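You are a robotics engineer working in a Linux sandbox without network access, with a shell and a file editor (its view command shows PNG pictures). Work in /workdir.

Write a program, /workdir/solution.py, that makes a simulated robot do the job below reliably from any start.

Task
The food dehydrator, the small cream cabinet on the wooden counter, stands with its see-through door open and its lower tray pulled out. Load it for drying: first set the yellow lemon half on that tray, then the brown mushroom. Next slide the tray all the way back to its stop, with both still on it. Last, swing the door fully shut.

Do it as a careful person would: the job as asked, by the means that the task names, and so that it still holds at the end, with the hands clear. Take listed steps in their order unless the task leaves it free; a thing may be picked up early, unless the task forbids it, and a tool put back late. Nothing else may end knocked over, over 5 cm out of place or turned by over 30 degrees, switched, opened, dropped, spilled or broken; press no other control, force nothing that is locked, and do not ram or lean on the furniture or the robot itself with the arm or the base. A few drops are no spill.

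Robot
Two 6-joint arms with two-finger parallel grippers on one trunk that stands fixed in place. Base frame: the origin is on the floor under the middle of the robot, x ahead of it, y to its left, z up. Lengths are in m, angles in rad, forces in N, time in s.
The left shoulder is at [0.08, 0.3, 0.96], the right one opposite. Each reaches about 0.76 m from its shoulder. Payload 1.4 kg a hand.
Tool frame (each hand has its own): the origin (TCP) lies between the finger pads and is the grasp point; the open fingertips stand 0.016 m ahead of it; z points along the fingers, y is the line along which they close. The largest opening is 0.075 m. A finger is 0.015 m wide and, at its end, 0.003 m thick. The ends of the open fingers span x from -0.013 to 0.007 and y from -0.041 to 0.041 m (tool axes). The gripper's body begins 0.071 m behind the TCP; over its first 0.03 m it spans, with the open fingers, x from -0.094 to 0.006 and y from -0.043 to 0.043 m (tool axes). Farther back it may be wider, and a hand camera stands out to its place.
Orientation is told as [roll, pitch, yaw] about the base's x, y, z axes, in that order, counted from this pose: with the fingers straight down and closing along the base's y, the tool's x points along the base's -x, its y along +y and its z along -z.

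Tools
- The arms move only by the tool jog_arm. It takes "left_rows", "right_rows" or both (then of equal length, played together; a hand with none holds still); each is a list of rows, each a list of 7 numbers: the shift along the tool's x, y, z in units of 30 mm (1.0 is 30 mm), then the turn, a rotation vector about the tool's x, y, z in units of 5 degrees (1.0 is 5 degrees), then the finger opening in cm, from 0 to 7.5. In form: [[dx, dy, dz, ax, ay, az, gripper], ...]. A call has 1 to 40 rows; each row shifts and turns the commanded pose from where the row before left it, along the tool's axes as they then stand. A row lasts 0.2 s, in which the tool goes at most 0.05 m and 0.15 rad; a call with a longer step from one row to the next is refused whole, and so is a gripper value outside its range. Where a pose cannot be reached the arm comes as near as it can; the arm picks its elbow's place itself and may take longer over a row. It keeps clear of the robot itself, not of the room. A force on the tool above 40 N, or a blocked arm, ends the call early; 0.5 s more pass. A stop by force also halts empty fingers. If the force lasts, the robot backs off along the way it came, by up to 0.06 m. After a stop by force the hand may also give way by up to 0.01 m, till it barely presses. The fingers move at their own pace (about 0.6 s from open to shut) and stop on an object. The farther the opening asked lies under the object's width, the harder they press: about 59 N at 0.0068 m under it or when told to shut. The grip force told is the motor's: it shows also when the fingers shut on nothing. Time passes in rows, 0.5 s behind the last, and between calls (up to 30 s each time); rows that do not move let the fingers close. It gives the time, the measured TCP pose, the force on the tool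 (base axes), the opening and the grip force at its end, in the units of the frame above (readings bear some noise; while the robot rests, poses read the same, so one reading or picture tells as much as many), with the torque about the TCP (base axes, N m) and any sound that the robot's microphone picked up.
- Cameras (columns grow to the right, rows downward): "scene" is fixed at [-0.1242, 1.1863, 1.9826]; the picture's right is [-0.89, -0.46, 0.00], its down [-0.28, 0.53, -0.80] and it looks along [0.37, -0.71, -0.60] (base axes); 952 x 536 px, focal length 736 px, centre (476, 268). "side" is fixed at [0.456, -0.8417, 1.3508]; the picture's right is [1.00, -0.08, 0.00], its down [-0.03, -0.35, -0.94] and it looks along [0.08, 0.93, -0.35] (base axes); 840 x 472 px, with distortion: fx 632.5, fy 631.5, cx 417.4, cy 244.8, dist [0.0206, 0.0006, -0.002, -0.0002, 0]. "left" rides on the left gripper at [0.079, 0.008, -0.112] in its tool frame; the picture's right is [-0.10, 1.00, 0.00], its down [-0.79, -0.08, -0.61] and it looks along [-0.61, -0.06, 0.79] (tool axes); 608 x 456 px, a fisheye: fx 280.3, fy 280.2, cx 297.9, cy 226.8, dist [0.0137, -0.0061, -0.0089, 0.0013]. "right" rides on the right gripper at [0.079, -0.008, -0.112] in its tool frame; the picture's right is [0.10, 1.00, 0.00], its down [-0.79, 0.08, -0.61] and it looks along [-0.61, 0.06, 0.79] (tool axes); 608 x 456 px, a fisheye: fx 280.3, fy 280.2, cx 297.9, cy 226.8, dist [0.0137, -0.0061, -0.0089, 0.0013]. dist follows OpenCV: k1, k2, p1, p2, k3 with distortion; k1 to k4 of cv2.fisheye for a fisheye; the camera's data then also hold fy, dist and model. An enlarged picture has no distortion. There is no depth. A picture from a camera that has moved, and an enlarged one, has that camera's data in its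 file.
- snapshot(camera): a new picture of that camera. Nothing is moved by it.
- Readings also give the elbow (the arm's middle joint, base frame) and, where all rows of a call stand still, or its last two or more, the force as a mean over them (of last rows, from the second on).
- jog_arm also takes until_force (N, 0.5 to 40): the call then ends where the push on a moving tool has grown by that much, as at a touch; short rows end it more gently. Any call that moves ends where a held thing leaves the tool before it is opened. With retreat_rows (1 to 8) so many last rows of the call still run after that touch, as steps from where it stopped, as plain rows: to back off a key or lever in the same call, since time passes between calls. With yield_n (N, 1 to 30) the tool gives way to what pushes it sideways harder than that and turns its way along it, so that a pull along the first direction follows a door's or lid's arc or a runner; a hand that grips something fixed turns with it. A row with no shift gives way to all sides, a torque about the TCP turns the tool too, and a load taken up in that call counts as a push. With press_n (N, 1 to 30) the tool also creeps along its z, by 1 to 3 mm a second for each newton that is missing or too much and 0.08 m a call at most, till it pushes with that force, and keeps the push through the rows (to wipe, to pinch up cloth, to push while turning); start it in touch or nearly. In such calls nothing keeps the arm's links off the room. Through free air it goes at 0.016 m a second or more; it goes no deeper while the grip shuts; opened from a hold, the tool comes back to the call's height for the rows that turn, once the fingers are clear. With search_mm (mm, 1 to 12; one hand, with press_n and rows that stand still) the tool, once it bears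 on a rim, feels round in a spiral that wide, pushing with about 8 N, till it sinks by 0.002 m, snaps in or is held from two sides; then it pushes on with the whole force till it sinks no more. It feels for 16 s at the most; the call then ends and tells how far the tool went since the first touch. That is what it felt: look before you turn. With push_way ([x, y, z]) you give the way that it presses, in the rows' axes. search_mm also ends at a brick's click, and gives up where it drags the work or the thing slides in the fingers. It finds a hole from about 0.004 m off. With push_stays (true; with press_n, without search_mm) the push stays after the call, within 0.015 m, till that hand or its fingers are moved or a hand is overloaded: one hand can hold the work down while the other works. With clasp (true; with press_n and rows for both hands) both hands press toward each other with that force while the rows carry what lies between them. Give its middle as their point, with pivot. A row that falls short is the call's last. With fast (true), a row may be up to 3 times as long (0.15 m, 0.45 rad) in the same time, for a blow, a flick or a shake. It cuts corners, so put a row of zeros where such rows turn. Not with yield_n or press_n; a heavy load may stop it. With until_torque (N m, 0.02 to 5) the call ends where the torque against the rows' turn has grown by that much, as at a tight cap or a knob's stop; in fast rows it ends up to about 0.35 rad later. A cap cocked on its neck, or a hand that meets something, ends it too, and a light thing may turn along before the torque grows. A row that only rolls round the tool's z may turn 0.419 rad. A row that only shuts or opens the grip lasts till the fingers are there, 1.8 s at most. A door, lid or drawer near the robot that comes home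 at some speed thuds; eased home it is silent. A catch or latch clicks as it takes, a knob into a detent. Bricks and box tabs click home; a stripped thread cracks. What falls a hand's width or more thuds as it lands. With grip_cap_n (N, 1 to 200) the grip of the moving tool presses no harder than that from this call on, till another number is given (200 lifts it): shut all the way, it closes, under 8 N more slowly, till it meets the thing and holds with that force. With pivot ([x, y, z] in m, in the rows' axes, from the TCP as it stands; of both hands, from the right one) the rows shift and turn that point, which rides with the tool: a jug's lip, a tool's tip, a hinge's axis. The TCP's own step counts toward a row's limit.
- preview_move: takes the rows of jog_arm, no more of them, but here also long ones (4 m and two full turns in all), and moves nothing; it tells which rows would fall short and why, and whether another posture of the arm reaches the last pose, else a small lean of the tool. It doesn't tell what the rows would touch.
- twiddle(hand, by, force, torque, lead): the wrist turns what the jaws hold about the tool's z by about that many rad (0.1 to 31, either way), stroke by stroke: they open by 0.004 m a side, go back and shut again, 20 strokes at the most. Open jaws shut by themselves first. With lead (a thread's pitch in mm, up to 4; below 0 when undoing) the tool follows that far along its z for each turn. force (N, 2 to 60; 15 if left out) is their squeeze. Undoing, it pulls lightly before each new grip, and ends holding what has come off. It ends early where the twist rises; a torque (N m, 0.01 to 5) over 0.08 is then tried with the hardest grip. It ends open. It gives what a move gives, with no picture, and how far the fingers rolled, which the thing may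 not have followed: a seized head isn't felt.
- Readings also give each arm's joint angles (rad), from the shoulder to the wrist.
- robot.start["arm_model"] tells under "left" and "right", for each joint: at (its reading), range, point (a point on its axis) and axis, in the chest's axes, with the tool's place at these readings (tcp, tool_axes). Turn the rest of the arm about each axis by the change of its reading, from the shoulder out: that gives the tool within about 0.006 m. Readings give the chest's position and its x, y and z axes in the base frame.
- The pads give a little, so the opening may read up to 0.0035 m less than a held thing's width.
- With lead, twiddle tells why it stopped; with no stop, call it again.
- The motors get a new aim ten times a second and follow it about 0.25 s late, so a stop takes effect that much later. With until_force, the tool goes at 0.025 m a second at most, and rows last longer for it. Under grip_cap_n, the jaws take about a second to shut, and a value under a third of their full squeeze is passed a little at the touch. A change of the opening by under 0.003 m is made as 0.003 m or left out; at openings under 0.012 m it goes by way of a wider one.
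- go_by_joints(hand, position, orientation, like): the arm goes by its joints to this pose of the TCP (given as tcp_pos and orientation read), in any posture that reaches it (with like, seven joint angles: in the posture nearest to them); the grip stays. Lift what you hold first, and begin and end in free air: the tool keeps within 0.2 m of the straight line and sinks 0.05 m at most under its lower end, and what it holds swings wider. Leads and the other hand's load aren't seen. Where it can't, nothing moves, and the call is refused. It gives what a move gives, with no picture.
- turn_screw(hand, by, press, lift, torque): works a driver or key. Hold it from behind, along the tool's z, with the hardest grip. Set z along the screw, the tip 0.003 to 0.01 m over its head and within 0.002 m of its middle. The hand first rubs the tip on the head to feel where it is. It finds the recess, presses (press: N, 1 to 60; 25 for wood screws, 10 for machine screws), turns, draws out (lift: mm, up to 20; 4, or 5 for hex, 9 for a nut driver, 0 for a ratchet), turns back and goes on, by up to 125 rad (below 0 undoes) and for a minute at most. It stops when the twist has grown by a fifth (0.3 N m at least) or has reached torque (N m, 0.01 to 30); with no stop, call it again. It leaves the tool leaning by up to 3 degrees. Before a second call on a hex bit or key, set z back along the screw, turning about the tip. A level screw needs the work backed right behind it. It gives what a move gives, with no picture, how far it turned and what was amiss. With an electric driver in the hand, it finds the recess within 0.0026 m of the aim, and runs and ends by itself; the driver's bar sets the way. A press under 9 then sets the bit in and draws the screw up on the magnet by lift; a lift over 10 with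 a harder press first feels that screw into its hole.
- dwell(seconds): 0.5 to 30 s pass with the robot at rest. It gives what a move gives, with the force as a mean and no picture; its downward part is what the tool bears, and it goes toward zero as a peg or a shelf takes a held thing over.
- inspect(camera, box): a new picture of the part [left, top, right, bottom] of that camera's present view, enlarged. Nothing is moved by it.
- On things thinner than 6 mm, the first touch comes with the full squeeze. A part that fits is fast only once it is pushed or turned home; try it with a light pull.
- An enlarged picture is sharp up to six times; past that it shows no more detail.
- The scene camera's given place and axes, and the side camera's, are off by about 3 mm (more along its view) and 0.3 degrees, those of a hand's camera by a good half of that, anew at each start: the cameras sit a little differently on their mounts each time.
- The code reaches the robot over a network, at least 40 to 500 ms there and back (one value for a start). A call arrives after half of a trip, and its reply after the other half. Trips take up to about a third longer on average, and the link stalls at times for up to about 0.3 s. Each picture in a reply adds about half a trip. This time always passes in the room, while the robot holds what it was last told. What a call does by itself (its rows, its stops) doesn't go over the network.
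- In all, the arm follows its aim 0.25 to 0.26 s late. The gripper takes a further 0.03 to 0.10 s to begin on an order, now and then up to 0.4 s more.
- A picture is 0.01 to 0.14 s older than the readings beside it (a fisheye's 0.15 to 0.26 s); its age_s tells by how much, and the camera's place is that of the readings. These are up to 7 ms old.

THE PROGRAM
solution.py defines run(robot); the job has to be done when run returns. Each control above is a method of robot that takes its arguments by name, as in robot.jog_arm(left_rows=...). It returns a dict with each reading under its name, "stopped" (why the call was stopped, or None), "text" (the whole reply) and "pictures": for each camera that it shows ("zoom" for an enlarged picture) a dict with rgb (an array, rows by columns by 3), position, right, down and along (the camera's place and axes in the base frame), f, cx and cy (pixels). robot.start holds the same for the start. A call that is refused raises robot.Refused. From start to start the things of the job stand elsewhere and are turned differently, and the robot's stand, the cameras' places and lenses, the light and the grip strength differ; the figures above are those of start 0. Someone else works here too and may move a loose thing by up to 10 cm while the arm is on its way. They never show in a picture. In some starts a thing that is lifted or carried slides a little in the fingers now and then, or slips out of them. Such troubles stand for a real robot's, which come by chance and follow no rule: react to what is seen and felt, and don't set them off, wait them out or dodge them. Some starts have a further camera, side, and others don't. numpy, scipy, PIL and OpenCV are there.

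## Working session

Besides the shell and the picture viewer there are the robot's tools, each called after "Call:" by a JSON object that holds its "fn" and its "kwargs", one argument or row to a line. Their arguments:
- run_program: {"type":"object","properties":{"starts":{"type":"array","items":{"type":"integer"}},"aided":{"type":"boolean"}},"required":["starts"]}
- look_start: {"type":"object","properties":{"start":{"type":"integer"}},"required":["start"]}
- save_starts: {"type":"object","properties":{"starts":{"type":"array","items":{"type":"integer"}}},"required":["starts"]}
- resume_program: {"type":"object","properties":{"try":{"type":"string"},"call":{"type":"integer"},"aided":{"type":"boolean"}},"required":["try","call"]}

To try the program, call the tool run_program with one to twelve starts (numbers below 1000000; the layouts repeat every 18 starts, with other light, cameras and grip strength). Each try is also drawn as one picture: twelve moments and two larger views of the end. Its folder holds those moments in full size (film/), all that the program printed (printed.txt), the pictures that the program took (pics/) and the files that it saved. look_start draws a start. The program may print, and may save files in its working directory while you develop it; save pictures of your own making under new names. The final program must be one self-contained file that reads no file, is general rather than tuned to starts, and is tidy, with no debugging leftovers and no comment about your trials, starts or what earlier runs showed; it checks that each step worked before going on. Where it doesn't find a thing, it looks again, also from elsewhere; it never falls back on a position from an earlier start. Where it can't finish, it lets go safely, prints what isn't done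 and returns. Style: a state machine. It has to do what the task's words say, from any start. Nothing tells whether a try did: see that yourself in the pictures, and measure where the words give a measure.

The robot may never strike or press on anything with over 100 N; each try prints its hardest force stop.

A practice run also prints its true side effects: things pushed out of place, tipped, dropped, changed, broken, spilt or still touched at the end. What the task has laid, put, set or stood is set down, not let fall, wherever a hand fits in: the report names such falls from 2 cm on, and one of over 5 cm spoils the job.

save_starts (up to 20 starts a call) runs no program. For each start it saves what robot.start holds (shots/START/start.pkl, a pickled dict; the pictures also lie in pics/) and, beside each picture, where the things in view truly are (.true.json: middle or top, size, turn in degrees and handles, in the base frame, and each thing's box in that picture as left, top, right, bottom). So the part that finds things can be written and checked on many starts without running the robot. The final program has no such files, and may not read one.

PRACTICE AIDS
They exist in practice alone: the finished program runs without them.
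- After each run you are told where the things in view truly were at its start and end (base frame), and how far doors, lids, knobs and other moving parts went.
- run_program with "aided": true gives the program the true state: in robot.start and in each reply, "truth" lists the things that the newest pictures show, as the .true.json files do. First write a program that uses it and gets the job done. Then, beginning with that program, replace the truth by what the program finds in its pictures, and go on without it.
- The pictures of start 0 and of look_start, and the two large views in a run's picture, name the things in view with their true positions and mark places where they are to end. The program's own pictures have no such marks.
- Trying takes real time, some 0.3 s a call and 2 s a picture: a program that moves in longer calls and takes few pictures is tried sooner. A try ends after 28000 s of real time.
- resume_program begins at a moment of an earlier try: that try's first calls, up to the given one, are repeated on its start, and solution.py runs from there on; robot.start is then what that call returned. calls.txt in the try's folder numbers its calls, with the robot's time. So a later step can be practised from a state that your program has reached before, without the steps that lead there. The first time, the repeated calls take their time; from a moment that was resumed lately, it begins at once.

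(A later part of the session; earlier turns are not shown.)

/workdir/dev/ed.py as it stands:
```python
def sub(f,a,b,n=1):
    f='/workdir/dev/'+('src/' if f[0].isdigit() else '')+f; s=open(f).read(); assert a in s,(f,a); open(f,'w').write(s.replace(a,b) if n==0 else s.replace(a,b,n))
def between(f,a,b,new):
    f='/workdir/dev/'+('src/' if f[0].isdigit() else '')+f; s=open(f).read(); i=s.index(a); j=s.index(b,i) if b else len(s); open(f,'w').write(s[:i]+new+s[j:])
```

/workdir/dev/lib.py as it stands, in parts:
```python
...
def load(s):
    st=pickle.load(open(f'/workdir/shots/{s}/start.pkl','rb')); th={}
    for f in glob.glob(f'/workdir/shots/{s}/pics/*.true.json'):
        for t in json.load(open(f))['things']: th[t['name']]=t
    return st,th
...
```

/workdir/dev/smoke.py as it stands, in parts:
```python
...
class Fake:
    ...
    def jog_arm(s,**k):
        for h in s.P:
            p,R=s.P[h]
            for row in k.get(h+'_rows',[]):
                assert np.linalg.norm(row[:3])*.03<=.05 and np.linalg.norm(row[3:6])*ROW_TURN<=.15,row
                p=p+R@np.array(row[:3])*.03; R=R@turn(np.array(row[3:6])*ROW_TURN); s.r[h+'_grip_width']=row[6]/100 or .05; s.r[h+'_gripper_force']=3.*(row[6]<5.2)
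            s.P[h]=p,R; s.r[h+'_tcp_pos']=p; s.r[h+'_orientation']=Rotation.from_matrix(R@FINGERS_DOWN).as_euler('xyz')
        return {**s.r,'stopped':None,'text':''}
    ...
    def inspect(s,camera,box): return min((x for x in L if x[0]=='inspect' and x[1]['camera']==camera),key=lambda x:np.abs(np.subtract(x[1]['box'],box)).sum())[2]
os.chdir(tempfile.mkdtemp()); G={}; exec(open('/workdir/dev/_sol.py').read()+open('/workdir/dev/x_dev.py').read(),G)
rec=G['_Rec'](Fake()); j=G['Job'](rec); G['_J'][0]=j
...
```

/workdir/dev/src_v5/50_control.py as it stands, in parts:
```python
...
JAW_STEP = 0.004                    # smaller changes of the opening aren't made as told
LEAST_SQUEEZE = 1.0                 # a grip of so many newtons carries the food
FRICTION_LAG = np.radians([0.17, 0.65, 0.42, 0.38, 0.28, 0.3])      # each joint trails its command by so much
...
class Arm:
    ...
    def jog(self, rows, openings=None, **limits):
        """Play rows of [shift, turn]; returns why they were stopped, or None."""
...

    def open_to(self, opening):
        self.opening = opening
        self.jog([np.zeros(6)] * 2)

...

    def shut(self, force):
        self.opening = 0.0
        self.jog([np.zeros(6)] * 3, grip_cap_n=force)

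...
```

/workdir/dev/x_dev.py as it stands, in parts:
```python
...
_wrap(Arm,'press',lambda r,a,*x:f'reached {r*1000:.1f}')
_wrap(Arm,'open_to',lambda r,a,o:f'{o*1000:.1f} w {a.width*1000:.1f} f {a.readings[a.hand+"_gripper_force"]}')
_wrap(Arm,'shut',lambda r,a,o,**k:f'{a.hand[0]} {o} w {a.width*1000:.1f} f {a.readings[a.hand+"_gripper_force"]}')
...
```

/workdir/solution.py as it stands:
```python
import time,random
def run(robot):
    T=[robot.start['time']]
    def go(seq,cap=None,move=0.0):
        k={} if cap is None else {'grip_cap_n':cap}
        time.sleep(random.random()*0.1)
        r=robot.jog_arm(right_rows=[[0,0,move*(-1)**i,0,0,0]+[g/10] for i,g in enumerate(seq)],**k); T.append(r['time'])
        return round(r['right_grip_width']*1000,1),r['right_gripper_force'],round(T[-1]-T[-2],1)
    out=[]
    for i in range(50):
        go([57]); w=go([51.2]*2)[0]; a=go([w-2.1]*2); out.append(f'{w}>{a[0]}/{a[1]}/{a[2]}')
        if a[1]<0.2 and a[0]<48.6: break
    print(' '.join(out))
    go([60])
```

Call:
{"fn": "resume_program", "kwargs": {
  "try": "051_start5026",
  "call": 44
}}

```text
start 5026: the program ran to its end; ended at 260 s after 151 calls; force stops 0; side effects: none; picture: runs/058_start5026/film.png
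truly, at the start (base frame, m): lemon half middle [0.58, -0.27, 0.915], turned -115.0 degrees; lower dehydrator tray mesh top [0.69, 0.03, 0.943], turned -90.0 degrees; mushroom middle [0.684, -0.286, 0.922], turned -48.0 degrees; lower dehydrator tray middle [0.687, 0.03, 0.943], slid to 0.16 (shut 0.0, open 0.17); dehydrator door middle [0.576, 0.211, 1.0], turned to 108.0 degrees (shut 0.0, open 110.0); tumble dryer start button middle [0.501, 0.415, 0.76], slid to -0.0 (shut 0.0, open 0.002); empty ginger ale can middle [0.6, -0.47, 0.944], turned -90.0 degrees; tumble dryer power button middle [0.501, 0.52, 0.76], slid to -0.0 (shut 0.0, open 0.002); empty lemonade can middle [0.61, -0.555, 0.944], turned -90.0 degrees; tumble dryer program dial middle [0.493, 0.675, 0.776], turned to 0.0 degrees (shut 0.0, open 315.0)
truly, at the end (base frame, m): lemon half middle [0.642, 0.039, 0.959], turned -87.0 degrees; lower dehydrator tray mesh top [0.69, 0.03, 0.943], turned -90.0 degrees; mushroom middle [0.685, -0.287, 0.922], turned -48.0 degrees; lower dehydrator tray middle [0.687, 0.03, 0.943], slid to 0.16 (shut 0.0, open 0.17); dehydrator door middle [0.576, 0.211, 1.0], turned to 108.0 degrees (shut 0.0, open 110.0); empty ginger ale can middle [0.6, -0.47, 0.944], turned -90.0 degrees; empty lemonade can middle [0.61, -0.555, 0.944], turned -90.0 degrees; dehydrator dial middle [0.709, -0.06, 1.13], turned to 0.0 degrees (shut 0.0, open 180.0); tumble dryer power button middle [0.501, 0.52, 0.76], slid to -0.0 (shut 0.0, open 0.002); left charger contact middle [0.882, -0.595, 0.931], slid to -0.0 (shut 0.0, open 0.007); upper dehydrator tray middle [0.847, 0.03, 1.018], slid to 0.0 (shut 0.0, open 0.17); battery charger middle [0.845, -0.62, 0.915], turned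 -90.0 degrees; charger switch middle [0.808, -0.65, 0.927], turned to -7.0 degrees (shut -7.0, open 7.0); food dehydrator middle [0.85, 0.03, 1.03], turned -90.0 degrees; can crusher lever middle [0.962, -0.37, 1.194], turned to -0.0 degrees (shut 0.0, open 104.0); food dehydrator cord middle [1.049, -0.112, 0.933]
truly, parts that move: lower dehydrator tray slides from 0 (shut) to 170 (open) mm: 160 at the start, 160 to 160 on the way, 160 at the end; dehydrator door turns from 0 (shut) to 110 (open) degrees: 108 at the start, 108 to 108 on the way, 108 at the end; tumble dryer start button slides from 0 (shut) to 2 (open) mm: -0 at the start, -0 to -0 on the way, -0 at the end; tumble dryer power button slides from 0 (shut) to 2 (open) mm: -0 at the start, -0 to -0 on the way, -0 at the end; tumble dryer program dial turns from 0 (shut) to 315 (open) degrees: 0 at the start, 0 to 0 on the way, 0 at the end; dehydrator dial turns from 0 (shut) to 180 (open) degrees: 0 at the start, 0 to 0 on the way, 0 at the end; left charger contact slides from 0 (shut) to 7 (open) mm: -0 at the start, -0 to -0 on the way, -0 at the end; upper dehydrator tray slides from 0 (shut) to 170 (open) mm: 0 at the start, 0 to 0 on the way, 0 at the end
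51.5>48.8/0.8/1.2 50.7>48.4/2.4/1.1 51.1>48.4/1.6/1.1 51.5>48.8/1.1/1.1 51.9>48.8/1.0/1.1 51.1>48.4/1.1/1.1 51.1>48.4/1.6/1.1 51.5>48.8/1.4/1.0 50.7>48.0/1.9/1.1 51.1>48.4/1.9/1.1 51.5>48.8/1.3/1.1 51.9>48.8/0.3/1.1 51.1>48.4/2.5/1.1 51.1>48.4/1.3/1.1 51.5>48.8/1.7/1.1 50.7>48.0/2.5/1.1 51.1>48.4/1.9/1.1 51.5>48.8/1.5/1.0 51.9>48.8/1.4/1.0 51.1>48.4/2.0/1.0 51.5>48.4/1.3/1.1 51.5>48.8/1.0/1.1 50.7>48.0/2.2/1.1 51.1>48.4/1.4/1.1 51.5>48.8/1.3/1.0 51.9>48.8/1.2/1.1 51.1>48.4/2.3/1.1 51.5>48.4/2.0/1.1 51.5>48.8/1.5/1.0 50.7>48.4/2.3/1.1 51.1>48.4/1.6/1.0 51.5>48.8/1.5/1.1 51.9>48.8/1.4/1.2 51.1>48.4/1.9/1.0 51.5>48.4/1.5/1.1 51.5>48.8/1.4/1.1 50.7>48.0/2.0/1.1 51.1>48.4/1.9/1.2 51.5>48.8/1.0/1.1 51.9>48.8/1.6/1.1 51.1>48.4/1.4/1.1 51.5>48.4/1.4/1.6 51.5>48.8/0.7/1.0 50.7>48.4/2.9/1.0 51.1>48.4/2.3/1.1 51.5>48.8/1.4/1.1 50.7>48.0/2.4/1.1 51.1>48.4/1.9/1.1 51.5>48.8/1.2/1.1 50.7>48.4/2.5/1.0
```

```bash
cd /workdir/dev
cat > x_jaw2.py <<'E'
import time,random
import numpy as np
def run(robot):
    def go(seq,cap=None):
        k={} if cap is None else {'grip_cap_n':cap}
        time.sleep(random.random()*0.1)
        r=robot.jog_arm(right_rows=[[0]*6+[float(g)/10] for g in seq],**k)
        return round(r['right_grip_width']*1000,1),r['right_gripper_force']
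    out=[];n=[]
    for i in range(24):
        go([66]); near=51.4+random.uniform(-0.1,0.1)
        go([near+12,near+8,near+4],200)
        for k in range(6):
            w=go([near]*2)[0]; near=w-0.8
            a,f=go([w-2.1]*2)
            if f>1.4: break
            go([near+4]*2)
        out.append(f'{k+1}:{w}>{a}/{f}')
    print(' '.join(out)); go([66])
E
cp x_jaw2.py ../solution.py
python3 - <<'E'
import pickle
for d in ('049_start180','049_start185','045_start175','049_start181','049_start186'):
    L=pickle.load(open(f'/workdir/runs/{d}/log.pkl','rb'))
    i=next(i for i,(n,k,r) in enumerate(L) if n=='jog_arm' and 'right_rows' in k and 3.5<k['right_rows'][-1][6]<4.8)
    print(d,i,[ (L[j][0],L[j][2].get('time')) for j in (i-3,i-2,i-1,i)], open(f'/workdir/runs/{d}/calls.txt').read().split('\n')[i-4:i])
E
```

```text
049_start180 57 [('snapshot', None), ('jog_arm', 124.0), ('jog_arm', 125.1), ('jog_arm', 126.6)] ['54 121.8 s snapshot', '55 124.0 s jog_arm', '56 125.1 s jog_arm', '57 126.6 s jog_arm']
049_start185 43 [('snapshot', None), ('jog_arm', 87.9), ('jog_arm', 89.1), ('jog_arm', 90.7)] ['40 85.7 s snapshot', '41 87.9 s jog_arm', '42 89.1 s jog_arm', '43 90.7 s jog_arm']
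045_start175 97 [('snapshot', None), ('jog_arm', 183.4), ('jog_arm', 184.4), ('jog_arm', 186.0)] ['94 181.5 s snapshot', '95 183.4 s jog_arm', '96 184.4 s jog_arm', '97 186.0 s jog_arm']
049_start181 55 [('snapshot', None), ('jog_arm', 95.1), ('jog_arm', 96.1), ('jog_arm', 97.3)] ['52 93.2 s snapshot', '53 95.1 s jog_arm', '54 96.1 s jog_arm', '55 97.3 s jog_arm']
049_start186 43 [('snapshot', None), ('jog_arm', 83.8), ('jog_arm', 84.7), ('jog_arm', 85.7)] ['40 81.8 s snapshot', '41 83.8 s jog_arm', '42 84.7 s jog_arm', '43 85.7 s jog_arm']
```

Call:
{"fn": "resume_program", "kwargs": {
  "try": "049_start185",
  "call": 42
}}

```text
start 185: the program ran to its end; ended at 343 s after 202 calls; force stops 0; side effects: none; picture: runs/059_start185/film.png
truly, at the start (base frame, m): lemon half middle [0.616, -0.079, 0.915], turned 55.0 degrees; lower dehydrator tray mesh top [0.69, 0.13, 0.943], turned -90.0 degrees; mushroom middle [0.568, -0.248, 0.922], turned 50.0 degrees; lower dehydrator tray middle [0.687, 0.13, 0.943], slid to 0.16 (shut 0.0, open 0.17); dehydrator door middle [0.576, 0.311, 1.0], turned to 108.0 degrees (shut 0.0, open 110.0); empty ginger ale can middle [0.6, -0.335, 0.944], turned -90.0 degrees; empty lemonade can middle [0.61, -0.42, 0.944], turned -90.0 degrees; tumble dryer start button middle [0.501, 0.515, 0.76], slid to -0.0 (shut 0.0, open 0.002); rechargeable battery middle [0.68, -0.55, 0.907], turned -90.0 degrees; tumble dryer power button middle [0.501, 0.62, 0.76], slid to -0.0 (shut 0.0, open 0.002); rechargeable battery middle [0.692, -0.59, 0.907], turned -81.0 degrees; rechargeable battery middle [0.68, -0.63, 0.907], turned -72.0 degrees
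truly, at the end (base frame, m): lemon half middle [0.624, 0.122, 0.959], turned 71.0 degrees; lower dehydrator tray mesh top [0.69, 0.13, 0.943], turned -90.0 degrees; mushroom middle [0.568, -0.251, 0.922], turned 49.0 degrees; lower dehydrator tray middle [0.687, 0.13, 0.943], slid to 0.1599 (shut 0.0, open 0.17); dehydrator door middle [0.576, 0.311, 1.0], turned to 108.0 degrees (shut 0.0, open 110.0); empty ginger ale can middle [0.6, -0.335, 0.944], turned -90.0 degrees; empty lemonade can middle [0.61, -0.42, 0.944], turned -90.0 degrees; tumble dryer start button middle [0.501, 0.515, 0.76], slid to -0.0 (shut 0.0, open 0.002); rechargeable battery middle [0.68, -0.55, 0.907], turned -90.0 degrees; rechargeable battery middle [0.692, -0.59, 0.907], turned -81.0 degrees; dehydrator dial middle [0.709, 0.04, 1.13], turned to 0.0 degrees (shut 0.0, open 180.0); charger switch middle [0.808, -0.55, 0.927], turned to -7.0 degrees (shut -7.0, open 7.0); battery charger middle [0.845, -0.52, 0.915], turned -90.0 degrees; tumble dryer power button middle [0.501, 0.62, 0.76], slid to -0.0 (shut 0.0, open 0.002); rechargeable battery middle [0.68, -0.63, 0.907], turned -72.0 degrees; left charger contact middle [0.882, -0.495, 0.931], slid to -0.0 (shut 0.0, open 0.007)
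truly, parts that move: lower dehydrator tray slides from 0 (shut) to 170 (open) mm: 160 at the start, 159.9 to 160 on the way, 159.9 at the end; dehydrator door turns from 0 (shut) to 110 (open) degrees: 108 at the start, 108 to 108 on the way, 108 at the end; tumble dryer start button slides from 0 (shut) to 2 (open) mm: -0 at the start, -0 to -0 on the way, -0 at the end; tumble dryer power button slides from 0 (shut) to 2 (open) mm: -0 at the start, -0 to -0 on the way, -0 at the end; dehydrator dial turns from 0 (shut) to 180 (open) degrees: 0 at the start, 0 to 0 on the way, 0 at the end; upper dehydrator tray slides from 0 (shut) to 170 (open) mm: 0 at the start, 0 to 0 on the way, 0 at the end; clothes peg jaw turns from 0 (shut) to 14 (open) degrees: -0 at the start, -0 to -0 on the way, -0 at the end; clothes peg jaw turns from 0 (shut) to 14 (open) degrees: -0 at the start, -0 to -0 on the way, -0 at the end
2:50.4>47.8/2.0 3:49.9>47.3/2.0 3:49.9>47.3/2.5 3:49.9>47.3/2.8 3:49.9>47.3/2.0 2:50.4>47.8/1.8 3:50.2>47.6/1.9 2:50.7>47.8/1.5 2:50.2>47.6/2.2 2:50.2>47.6/2.0 2:50.4>47.6/1.6 3:50.2>47.6/2.2 3:50.2>47.6/2.0 3:49.9>47.3/2.2 2:50.2>47.6/1.7 3:50.2>47.6/2.1 2:50.7>48.1/2.1 2:50.2>47.6/1.9 3:49.9>47.6/2.2 3:50.2>47.6/2.1 1:51.2>48.4/1.5 2:50.2>47.6/1.9 3:49.9>47.3/2.7 2:50.2>47.6/1.8
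```

Call:
{"fn": "resume_program", "kwargs": {
  "try": "049_start180",
  "call": 56
}}

```text
start 180: the program ran to its end; ended at 386 s after 217 calls; force stops 0; side effects: none; picture: runs/060_start180/film.png
truly, at the start (base frame, m): lemon half middle [0.588, -0.134, 0.915], turned -30.0 degrees; lower dehydrator tray mesh top [0.69, 0.03, 0.943], turned -90.0 degrees; mushroom middle [0.684, -0.282, 0.922], turned -33.0 degrees; lower dehydrator tray middle [0.687, 0.03, 0.943], slid to 0.16 (shut 0.0, open 0.17); dehydrator door middle [0.576, 0.211, 1.0], turned to 108.0 degrees (shut 0.0, open 110.0); empty ginger ale can middle [0.6, -0.396, 0.944], turned -90.0 degrees; tumble dryer start button middle [0.501, 0.415, 0.76], slid to -0.0 (shut 0.0, open 0.002); empty lemonade can middle [0.61, -0.481, 0.944], turned -90.0 degrees; tumble dryer power button middle [0.501, 0.52, 0.76], slid to -0.0 (shut 0.0, open 0.002); rechargeable battery middle [0.68, -0.611, 0.907], turned -90.0 degrees; tumble dryer program dial middle [0.493, 0.675, 0.776], turned to 0.0 degrees (shut 0.0, open 315.0)
truly, at the end (base frame, m): lemon half middle [0.64, 0.061, 0.959], turned -29.0 degrees; lower dehydrator tray mesh top [0.69, 0.03, 0.943], turned -90.0 degrees; mushroom middle [0.684, -0.285, 0.922], turned -32.0 degrees; lower dehydrator tray middle [0.687, 0.03, 0.943], slid to 0.16 (shut 0.0, open 0.17); dehydrator door middle [0.576, 0.211, 1.0], turned to 108.0 degrees (shut 0.0, open 110.0); empty ginger ale can middle [0.6, -0.396, 0.944], turned -90.0 degrees; empty lemonade can middle [0.61, -0.481, 0.944], turned -90.0 degrees; tumble dryer start button middle [0.501, 0.415, 0.76], slid to -0.0 (shut 0.0, open 0.002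); dehydrator dial middle [0.709, -0.06, 1.13], turned to 0.0 degrees (shut 0.0, open 180.0); tumble dryer power button middle [0.501, 0.52, 0.76], slid to -0.0 (shut 0.0, open 0.002); upper dehydrator tray middle [0.847, 0.03, 1.018], slid to 0.0 (shut 0.0, open 0.17); left charger contact middle [0.882, -0.595, 0.931], slid to -0.0 (shut 0.0, open 0.007); battery charger middle [0.845, -0.62, 0.915], turned -90.0 degrees; charger switch middle [0.808, -0.65, 0.927], turned to -7.0 degrees (shut -7.0, open 7.0); food dehydrator middle [0.85, 0.03, 1.03], turned -90.0 degrees; can crusher lever middle [0.962, -0.37, 1.194], turned to -0.0 degrees (shut 0.0, open 104.0)
truly, parts that move: lower dehydrator tray slides from 0 (shut) to 170 (open) mm: 160 at the start, 160 to 160 on the way, 160 at the end; dehydrator door turns from 0 (shut) to 110 (open) degrees: 108 at the start, 108 to 108 on the way, 108 at the end; tumble dryer start button slides from 0 (shut) to 2 (open) mm: -0 at the start, -0 to -0 on the way, -0 at the end; tumble dryer power button slides from 0 (shut) to 2 (open) mm: -0 at the start, -0 to -0 on the way, -0 at the end; tumble dryer program dial turns from 0 (shut) to 315 (open) degrees: 0 at the start, 0 to 0 on the way, 0 at the end; dehydrator dial turns from 0 (shut) to 180 (open) degrees: 0 at the start, 0 to 0 on the way, 0 at the end; upper dehydrator tray slides from 0 (shut) to 170 (open) mm: 0 at the start, 0 to 0 on the way, 0 at the end; clothes peg jaw turns from 0 (shut) to 14 (open) degrees: -0 at the start, -0 to -0 on the way, -0 at the end
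3:49.5>47.0/1.8 2:50.0>47.3/1.9 3:49.8>47.0/1.9 3:49.5>47.0/2.0 2:50.0>47.3/1.7 3:49.5>47.0/2.4 3:50.0>47.3/2.1 3:49.5>47.0/2.1 2:50.0>47.3/1.6 2:50.5>47.5/1.7 3:49.5>47.0/2.1 2:50.0>47.5/1.6 3:49.8>47.0/1.8 3:50.0>47.3/2.0 3:50.0>47.3/1.5 3:49.8>47.0/1.7 2:50.5>47.8/1.8 3:49.5>46.7/2.7 3:50.0>47.3/1.5 2:50.5>47.5/1.7 3:50.0>47.3/2.1 4:49.3>46.7/2.5 2:50.5>47.5/1.6 2:50.3>47.5/1.7
```

Call:
{"fn": "resume_program", "kwargs": {
  "try": "051_start5026",
  "call": 44
}}

```text
start 5026: the program ran to its end; ended at 260 s after 145 calls; force stops 0; side effects: none; picture: runs/061_start5026/film.png
truly, at the start (base frame, m): lemon half middle [0.58, -0.27, 0.915], turned -115.0 degrees; lower dehydrator tray mesh top [0.69, 0.03, 0.943], turned -90.0 degrees; mushroom middle [0.684, -0.286, 0.922], turned -48.0 degrees; lower dehydrator tray middle [0.687, 0.03, 0.943], slid to 0.16 (shut 0.0, open 0.17); dehydrator door middle [0.576, 0.211, 1.0], turned to 108.0 degrees (shut 0.0, open 110.0); tumble dryer start button middle [0.501, 0.415, 0.76], slid to -0.0 (shut 0.0, open 0.002); empty ginger ale can middle [0.6, -0.47, 0.944], turned -90.0 degrees; tumble dryer power button middle [0.501, 0.52, 0.76], slid to -0.0 (shut 0.0, open 0.002); empty lemonade can middle [0.61, -0.555, 0.944], turned -90.0 degrees; tumble dryer program dial middle [0.493, 0.675, 0.776], turned to 0.0 degrees (shut 0.0, open 315.0)
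truly, at the end (base frame, m): lemon half middle [0.642, 0.039, 0.959], turned -87.0 degrees; lower dehydrator tray mesh top [0.69, 0.03, 0.943], turned -90.0 degrees; mushroom middle [0.684, -0.287, 0.922], turned -48.0 degrees; lower dehydrator tray middle [0.687, 0.03, 0.943], slid to 0.16 (shut 0.0, open 0.17); dehydrator door middle [0.576, 0.211, 1.0], turned to 108.0 degrees (shut 0.0, open 110.0); empty ginger ale can middle [0.6, -0.47, 0.944], turned -90.0 degrees; empty lemonade can middle [0.61, -0.555, 0.944], turned -90.0 degrees; dehydrator dial middle [0.709, -0.06, 1.13], turned to 0.0 degrees (shut 0.0, open 180.0); tumble dryer power button middle [0.501, 0.52, 0.76], slid to -0.0 (shut 0.0, open 0.002); left charger contact middle [0.882, -0.595, 0.931], slid to -0.0 (shut 0.0, open 0.007); upper dehydrator tray middle [0.847, 0.03, 1.018], slid to 0.0 (shut 0.0, open 0.17); battery charger middle [0.845, -0.62, 0.915], turned -90.0 degrees; charger switch middle [0.808, -0.65, 0.927], turned to -7.0 degrees (shut -7.0, open 7.0); food dehydrator middle [0.85, 0.03, 1.03], turned -90.0 degrees; can crusher lever middle [0.962, -0.37, 1.194], turned to -0.0 degrees (shut 0.0, open 104.0); food dehydrator cord middle [1.049, -0.112, 0.933]
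truly, parts that move: lower dehydrator tray slides from 0 (shut) to 170 (open) mm: 160 at the start, 160 to 160 on the way, 160 at the end; dehydrator door turns from 0 (shut) to 110 (open) degrees: 108 at the start, 108 to 108 on the way, 108 at the end; tumble dryer start button slides from 0 (shut) to 2 (open) mm: -0 at the start, -0 to -0 on the way, -0 at the end; tumble dryer power button slides from 0 (shut) to 2 (open) mm: -0 at the start, -0 to -0 on the way, -0 at the end; tumble dryer program dial turns from 0 (shut) to 315 (open) degrees: 0 at the start, 0 to 0 on the way, 0 at the end; dehydrator dial turns from 0 (shut) to 180 (open) degrees: 0 at the start, 0 to 0 on the way, 0 at the end; left charger contact slides from 0 (shut) to 7 (open) mm: -0 at the start, -0 to -0 on the way, -0 at the end; upper dehydrator tray slides from 0 (shut) to 170 (open) mm: 0 at the start, 0 to 0 on the way, 0 at the end
2:51.1>48.4/2.3 2:50.7>48.0/2.1 1:51.1>48.4/2.0 1:51.1>48.4/2.1 2:50.7>48.0/2.0 1:51.1>48.4/1.6 2:50.7>48.0/2.3 2:50.7>48.0/2.3 2:50.7>48.0/2.4 2:51.1>48.4/1.7 1:51.5>48.8/2.0 2:51.1>48.4/2.0 2:51.1>48.4/1.6 2:50.7>48.0/2.5 1:51.9>48.8/1.5 2:51.1>48.4/2.4 1:50.7>48.4/1.9 1:51.5>48.8/1.6 2:51.1>48.4/2.4 1:51.5>48.8/1.7 2:51.1>48.4/2.1 2:50.7>48.0/2.3 1:50.7>48.4/2.1 3:50.3>48.0/2.8
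```

Call:
{"fn": "resume_program", "kwargs": {
  "try": "049_start181",
  "call": 54
}}

```text
start 181: the program ran to its end; ended at 365 s after 247 calls; force stops 0; side effects: none; picture: runs/062_start181/film.png
truly, at the start (base frame, m): lemon half middle [0.698, -0.176, 0.915], turned 33.0 degrees; lower dehydrator tray mesh top [0.74, -0.02, 0.943], turned -90.0 degrees; mushroom middle [0.59, -0.198, 0.922], turned 121.0 degrees; lower dehydrator tray middle [0.737, -0.02, 0.943], slid to 0.16 (shut 0.0, open 0.17); dehydrator door middle [0.626, 0.161, 1.0], turned to 108.0 degrees (shut 0.0, open 110.0); tumble dryer start button middle [0.551, 0.365, 0.76], slid to -0.0 (shut 0.0, open 0.002); tumble dryer power button middle [0.551, 0.47, 0.76], slid to -0.0 (shut 0.0, open 0.002); empty ginger ale can middle [0.65, -0.343, 0.944], turned -90.0 degrees; empty lemonade can middle [0.66, -0.428, 0.944], turned -90.0 degrees; tumble dryer program dial middle [0.543, 0.625, 0.776], turned to 0.0 degrees (shut 0.0, open 315.0); rechargeable battery middle [0.73, -0.558, 0.907], turned -90.0 degrees
truly, at the end (base frame, m): lemon half middle [0.675, 0.008, 0.959], turned 19.0 degrees; lower dehydrator tray mesh top [0.74, -0.02, 0.943], turned -90.0 degrees; mushroom middle [0.591, -0.197, 0.922], turned 122.0 degrees; lower dehydrator tray middle [0.738, -0.02, 0.943], slid to 0.1599 (shut 0.0, open 0.17); dehydrator door middle [0.626, 0.161, 1.0], turned to 108.0 degrees (shut 0.0, open 110.0); empty ginger ale can middle [0.65, -0.343, 0.944], turned -90.0 degrees; tumble dryer start button middle [0.551, 0.365, 0.76], slid to -0.0 (shut 0.0, open 0.002); empty lemonade can middle [0.66, -0.428, 0.944], turned -90.0 degrees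; tumble dryer power button middle [0.551, 0.47, 0.76], slid to -0.0 (shut 0.0, open 0.002); dehydrator dial middle [0.759, -0.11, 1.13], turned to 0.0 degrees (shut 0.0, open 180.0); tumble dryer program dial middle [0.543, 0.625, 0.776], turned to 0.0 degrees (shut 0.0, open 315.0); upper dehydrator tray middle [0.897, -0.02, 1.018], slid to 0.0 (shut 0.0, open 0.17); rechargeable battery middle [0.73, -0.558, 0.907], turned -90.0 degrees; food dehydrator middle [0.9, -0.02, 1.03], turned -90.0 degrees; rechargeable battery middle [0.742, -0.598, 0.907], turned -81.0 degrees
truly, parts that move: lower dehydrator tray slides from 0 (shut) to 170 (open) mm: 160 at the start, 159.9 to 160 on the way, 159.9 at the end; dehydrator door turns from 0 (shut) to 110 (open) degrees: 108 at the start, 108 to 108 on the way, 108 at the end; tumble dryer start button slides from 0 (shut) to 2 (open) mm: -0 at the start, -0 to -0 on the way, -0 at the end; tumble dryer power button slides from 0 (shut) to 2 (open) mm: -0 at the start, -0 to -0 on the way, -0 at the end; tumble dryer program dial turns from 0 (shut) to 315 (open) degrees: 0 at the start, 0 to 0 on the way, 0 at the end; dehydrator dial turns from 0 (shut) to 180 (open) degrees: 0 at the start, 0 to 0 on the way, 0 at the end; upper dehydrator tray slides from 0 (shut) to 170 (open) mm: 0 at the start, 0 to 0 on the way, 0 at the end; clothes peg jaw turns from 0 (shut) to 14 (open) degrees: -0 at the start, -0 to -0 on the way, -0 at the end
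3:49.5>47.0/2.0 2:50.0>47.3/1.5 3:49.5>46.7/2.1 3:49.5>46.7/1.5 2:50.0>47.3/1.6 4:49.0>46.2/2.8 3:49.5>47.0/2.0 3:49.3>46.7/1.6 3:50.0>47.3/2.4 3:49.5>46.7/1.7 4:49.3>46.5/2.4 3:49.8>47.0/1.9 3:49.5>46.7/2.2 3:50.0>47.3/1.6 3:49.8>47.0/1.8 3:49.5>46.7/2.6 4:49.3>46.5/2.4 4:49.0>46.5/2.7 3:49.8>47.0/1.9 3:49.8>47.0/2.1 2:50.3>47.5/1.5 4:49.3>46.5/2.7 3:49.3>46.7/1.9 3:50.0>47.3/1.5
```

```bash
cd /workdir/dev; cat ed.py; sed -n 20,50p src/40_things.py; sed -n 100,116p src/40_things.py; grep -n "pinch\|\.width\b" src/*.py
```

```text
def sub(f,a,b,n=1):
    f='/workdir/dev/'+('src/' if f[0].isdigit() else '')+f; s=open(f).read(); assert a in s,(f,a); open(f,'w').write(s.replace(a,b) if n==0 else s.replace(a,b,n))
def between(f,a,b,new):
    f='/workdir/dev/'+('src/' if f[0].isdigit() else '')+f; s=open(f).read(); i=s.index(a); j=s.index(b,i) if b else len(s); open(f,'w').write(s[:i]+new+s[j:])


@dataclass(frozen=True, eq=False)
class Kind:
    """A round thing: its (radius, height) profile and a test of its colour against the counter's."""
    name: str
    profile: np.ndarray
    looks_like: Callable
    stand: float = 0.0              # radius of what it stands on
    tumbles: tuple = ()             # the slants at which it may come to lie after a fall
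    grip_height: float = 0.0        # the fingers take it this high over its base ...
    pads: np.ndarray = None         # ... with one of these points of the tool, the surest first, ...
    pinch: float = 0.0              # ... closing to this opening, ...
    cap: float = 200.0              # ... with at most this force (N); with no cap they keep to the opening best
    may_lean: float = 0.0           # it still comes to stand when let go at this slant

    @property
    def radius(self):
        return self.profile[:, 0].max()

    @property
    def width(self):
        return 2 * self.radius

    @property
    def release(self):
        return min(self.width + 0.016, WIDE_OPEN)

    @property
    def height(self):
        return self.profile[:, 1].max()
    cuts = np.stack([0.75 * points[:-1] + 0.25 * points[1:], 0.25 * points[:-1] + 0.75 * points[1:]], 1)
    return np.vstack([points[0], cuts.reshape(-1, 2), points[-1]])


LEMON = Kind("lemon half",
             rounded((27.4, 0), (27.2, 5), (25.9, 10), (23.6, 14.7),
                     (19.8, 19.5), (11.5, 24.5), (4.8, 28.3), (1, 29.3)),
             looks_like_lemon, stand=0.027, tumbles=(np.radians(155),),
             grip_height=0.0075, pads=np.array([[0.0, 0.0, 0.009]]),
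             pinch=0.050, cap=4.5, may_lean=np.radians(18))
MUSHROOM = Kind("mushroom",
                rounded((19.3, 15), (21.2, 16), (23.4, 20), (24.2, 25), (23.4, 30), (21, 35), (16, 39.5), (1, 44.5)),
                looks_like_mushroom, stand=0.009, tumbles=tuple(np.radians([45, 81, 170])),
                grip_height=0.025, pads=np.array([[-0.003, 0.0, 0.0], [-0.003, 0.0, 0.006]]),
                pinch=0.0468, may_lean=np.radians(6))
CAN_RADIUS, CAN_HEIGHT = 0.0265, 0.088
CAN_LID = Kind("lid", np.array([[0.022, 0.0]]), looks_like_metal)
src/20_view.py:23:        self.height, self.width = picture["rgb"].shape[:2]
src/20_view.py:24:        self.blocked = np.zeros((self.height, self.width), np.uint8)
src/20_view.py:32:            v, u = np.mgrid[:self.height, :self.width]
src/20_view.py:65:        u = np.clip(np.rint(uv[..., 0]), 0, self.width - 1).astype(int)
src/20_view.py:70:        inside = (uv[..., 0] > 2) & (uv[..., 0] < self.width - 3) & (uv[..., 1] > 2) & (uv[..., 1] < self.height - 3)
src/40_things.py:32:    pinch: float = 0.0              # ... closing to this opening, ...
src/40_things.py:46:        return min(self.width + 0.016, WIDE_OPEN)
src/40_things.py:109:             pinch=0.050, cap=4.5, may_lean=np.radians(18))
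src/40_things.py:114:                pinch=0.0468, may_lean=np.radians(6))
src/50_control.py:29:        self.opening = self.width
src/50_control.py:45:        return self.width > 0.025 and self.squeeze > 0.45
src/50_control.py:62:        return self.kinematics.balls(*self.pose(), self.width)
src/50_control.py:167:        near = kind.width + JAW_STEP
src/50_control.py:170:        for pinch in kind.pinch - 0.001 * np.arange(6):
src/50_control.py:172:            self.open_to(self.width - round(self.width - pinch, 3) + 0.0002)
src/50_control.py:188:        return hand_view(moved(picture, twist, tcp + twist @ (picture["position"] - read_tcp)), tcp, axes, self.width)
src/60_plan.py:64:    (tcp, axes), (to_tcp, to_axes), opening = arm.pose(), goal, arm.width
src/60_plan.py:151:                         clearance(arm, line[2:], along[2:], food.kind.width, solids, load=load).min(0))
src/60_plan.py:171:    room = np.minimum(clearance(arm, line, along, arm.width, solids, load=load), spare_reach(arm, line, along) + 0.01)
src/80_job.py:57:            uv = np.clip(whole.project(corners), 0, [whole.width, whole.height])
```

```bash
cd /workdir/dev; python3 - <<'E'
from ed import *
sub('40_things.py','''    pinch: float = 0.0              # ... closing to this opening, ...
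    cap: float = 200.0              # ... with at most this force (N); with no cap they keep to the opening best
''','''    gape: float = 0.0               # ... closing from this opening ...
    nip: float = 0.0                # ... by so much, ...
    cap: float = 200.0              # ... with at most this force (N); with no cap they keep to the opening best
''')
sub('40_things.py','pinch=0.050, cap=4.5','gape=0.0588, nip=0.0086, cap=4.5')
sub('40_things.py','pinch=0.0468, may','gape=0.0514, nip=0.0021, may')
sub('50_control.py','LEAST_SQUEEZE = 1.0 ','LEAST_SQUEEZE = 1.4 ')
between('50_control.py','    def open_to(self','    def shut(','''    def open_to(self, opening, **limits):
        self.opening = opening
        self.jog([np.zeros(6)] * 2, **limits)

    def grip(self, kind):
        """Close gently on food of this kind, a millimetre farther at each go; returns whether the fingers hold.

        Jaws that are held back from the opening asked snap on by a further step. So for soft food the nip is
        less than their least step: they make that whole step, and so are past the opening asked when they stop.
        """
        gape = kind.gape
        steps = [*np.arange(gape + JAW_STEP, self.opening - JAW_STEP, JAW_STEP)[::-1]]
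        self.jog([np.zeros(6)] * len(steps), steps, grip_cap_n=kind.cap)
        for _ in range(7):
            self.open_to(gape, grip_cap_n=kind.cap)
            gape = self.width - 0.0008
            self.open_to(self.width - kind.nip)
            if self.squeeze > LEAST_SQUEEZE:
                return True
            self.open_to(gape + JAW_STEP)
        return False

''')
sub('x_dev.py',"lambda r,a,o:f'{o*1000:.1f} w","lambda r,a,o,**k:f'{o*1000:.1f} w")
E
./mk.sh x_dev.py; cat rep.sh
```

```text
built
#!/bin/bash
# rep.sh NNN : one line of states per start
for d in /workdir/runs/$1_start*; do echo "$(basename $d): $(grep -E '^[a-z]|BLOCKED|heard|Error|  press' $d/dev.txt | sed -E 's/ t=.*//; s/ +! [0-9]+ //; s/ +press #[0-9]+ reached//; s/; the commanded.*//; s/.heard.: //' | cut -c1-90 | tr '\n' ' ' | sed 's/survey approach close_in take carry set_down/PICK/g')"; done
```

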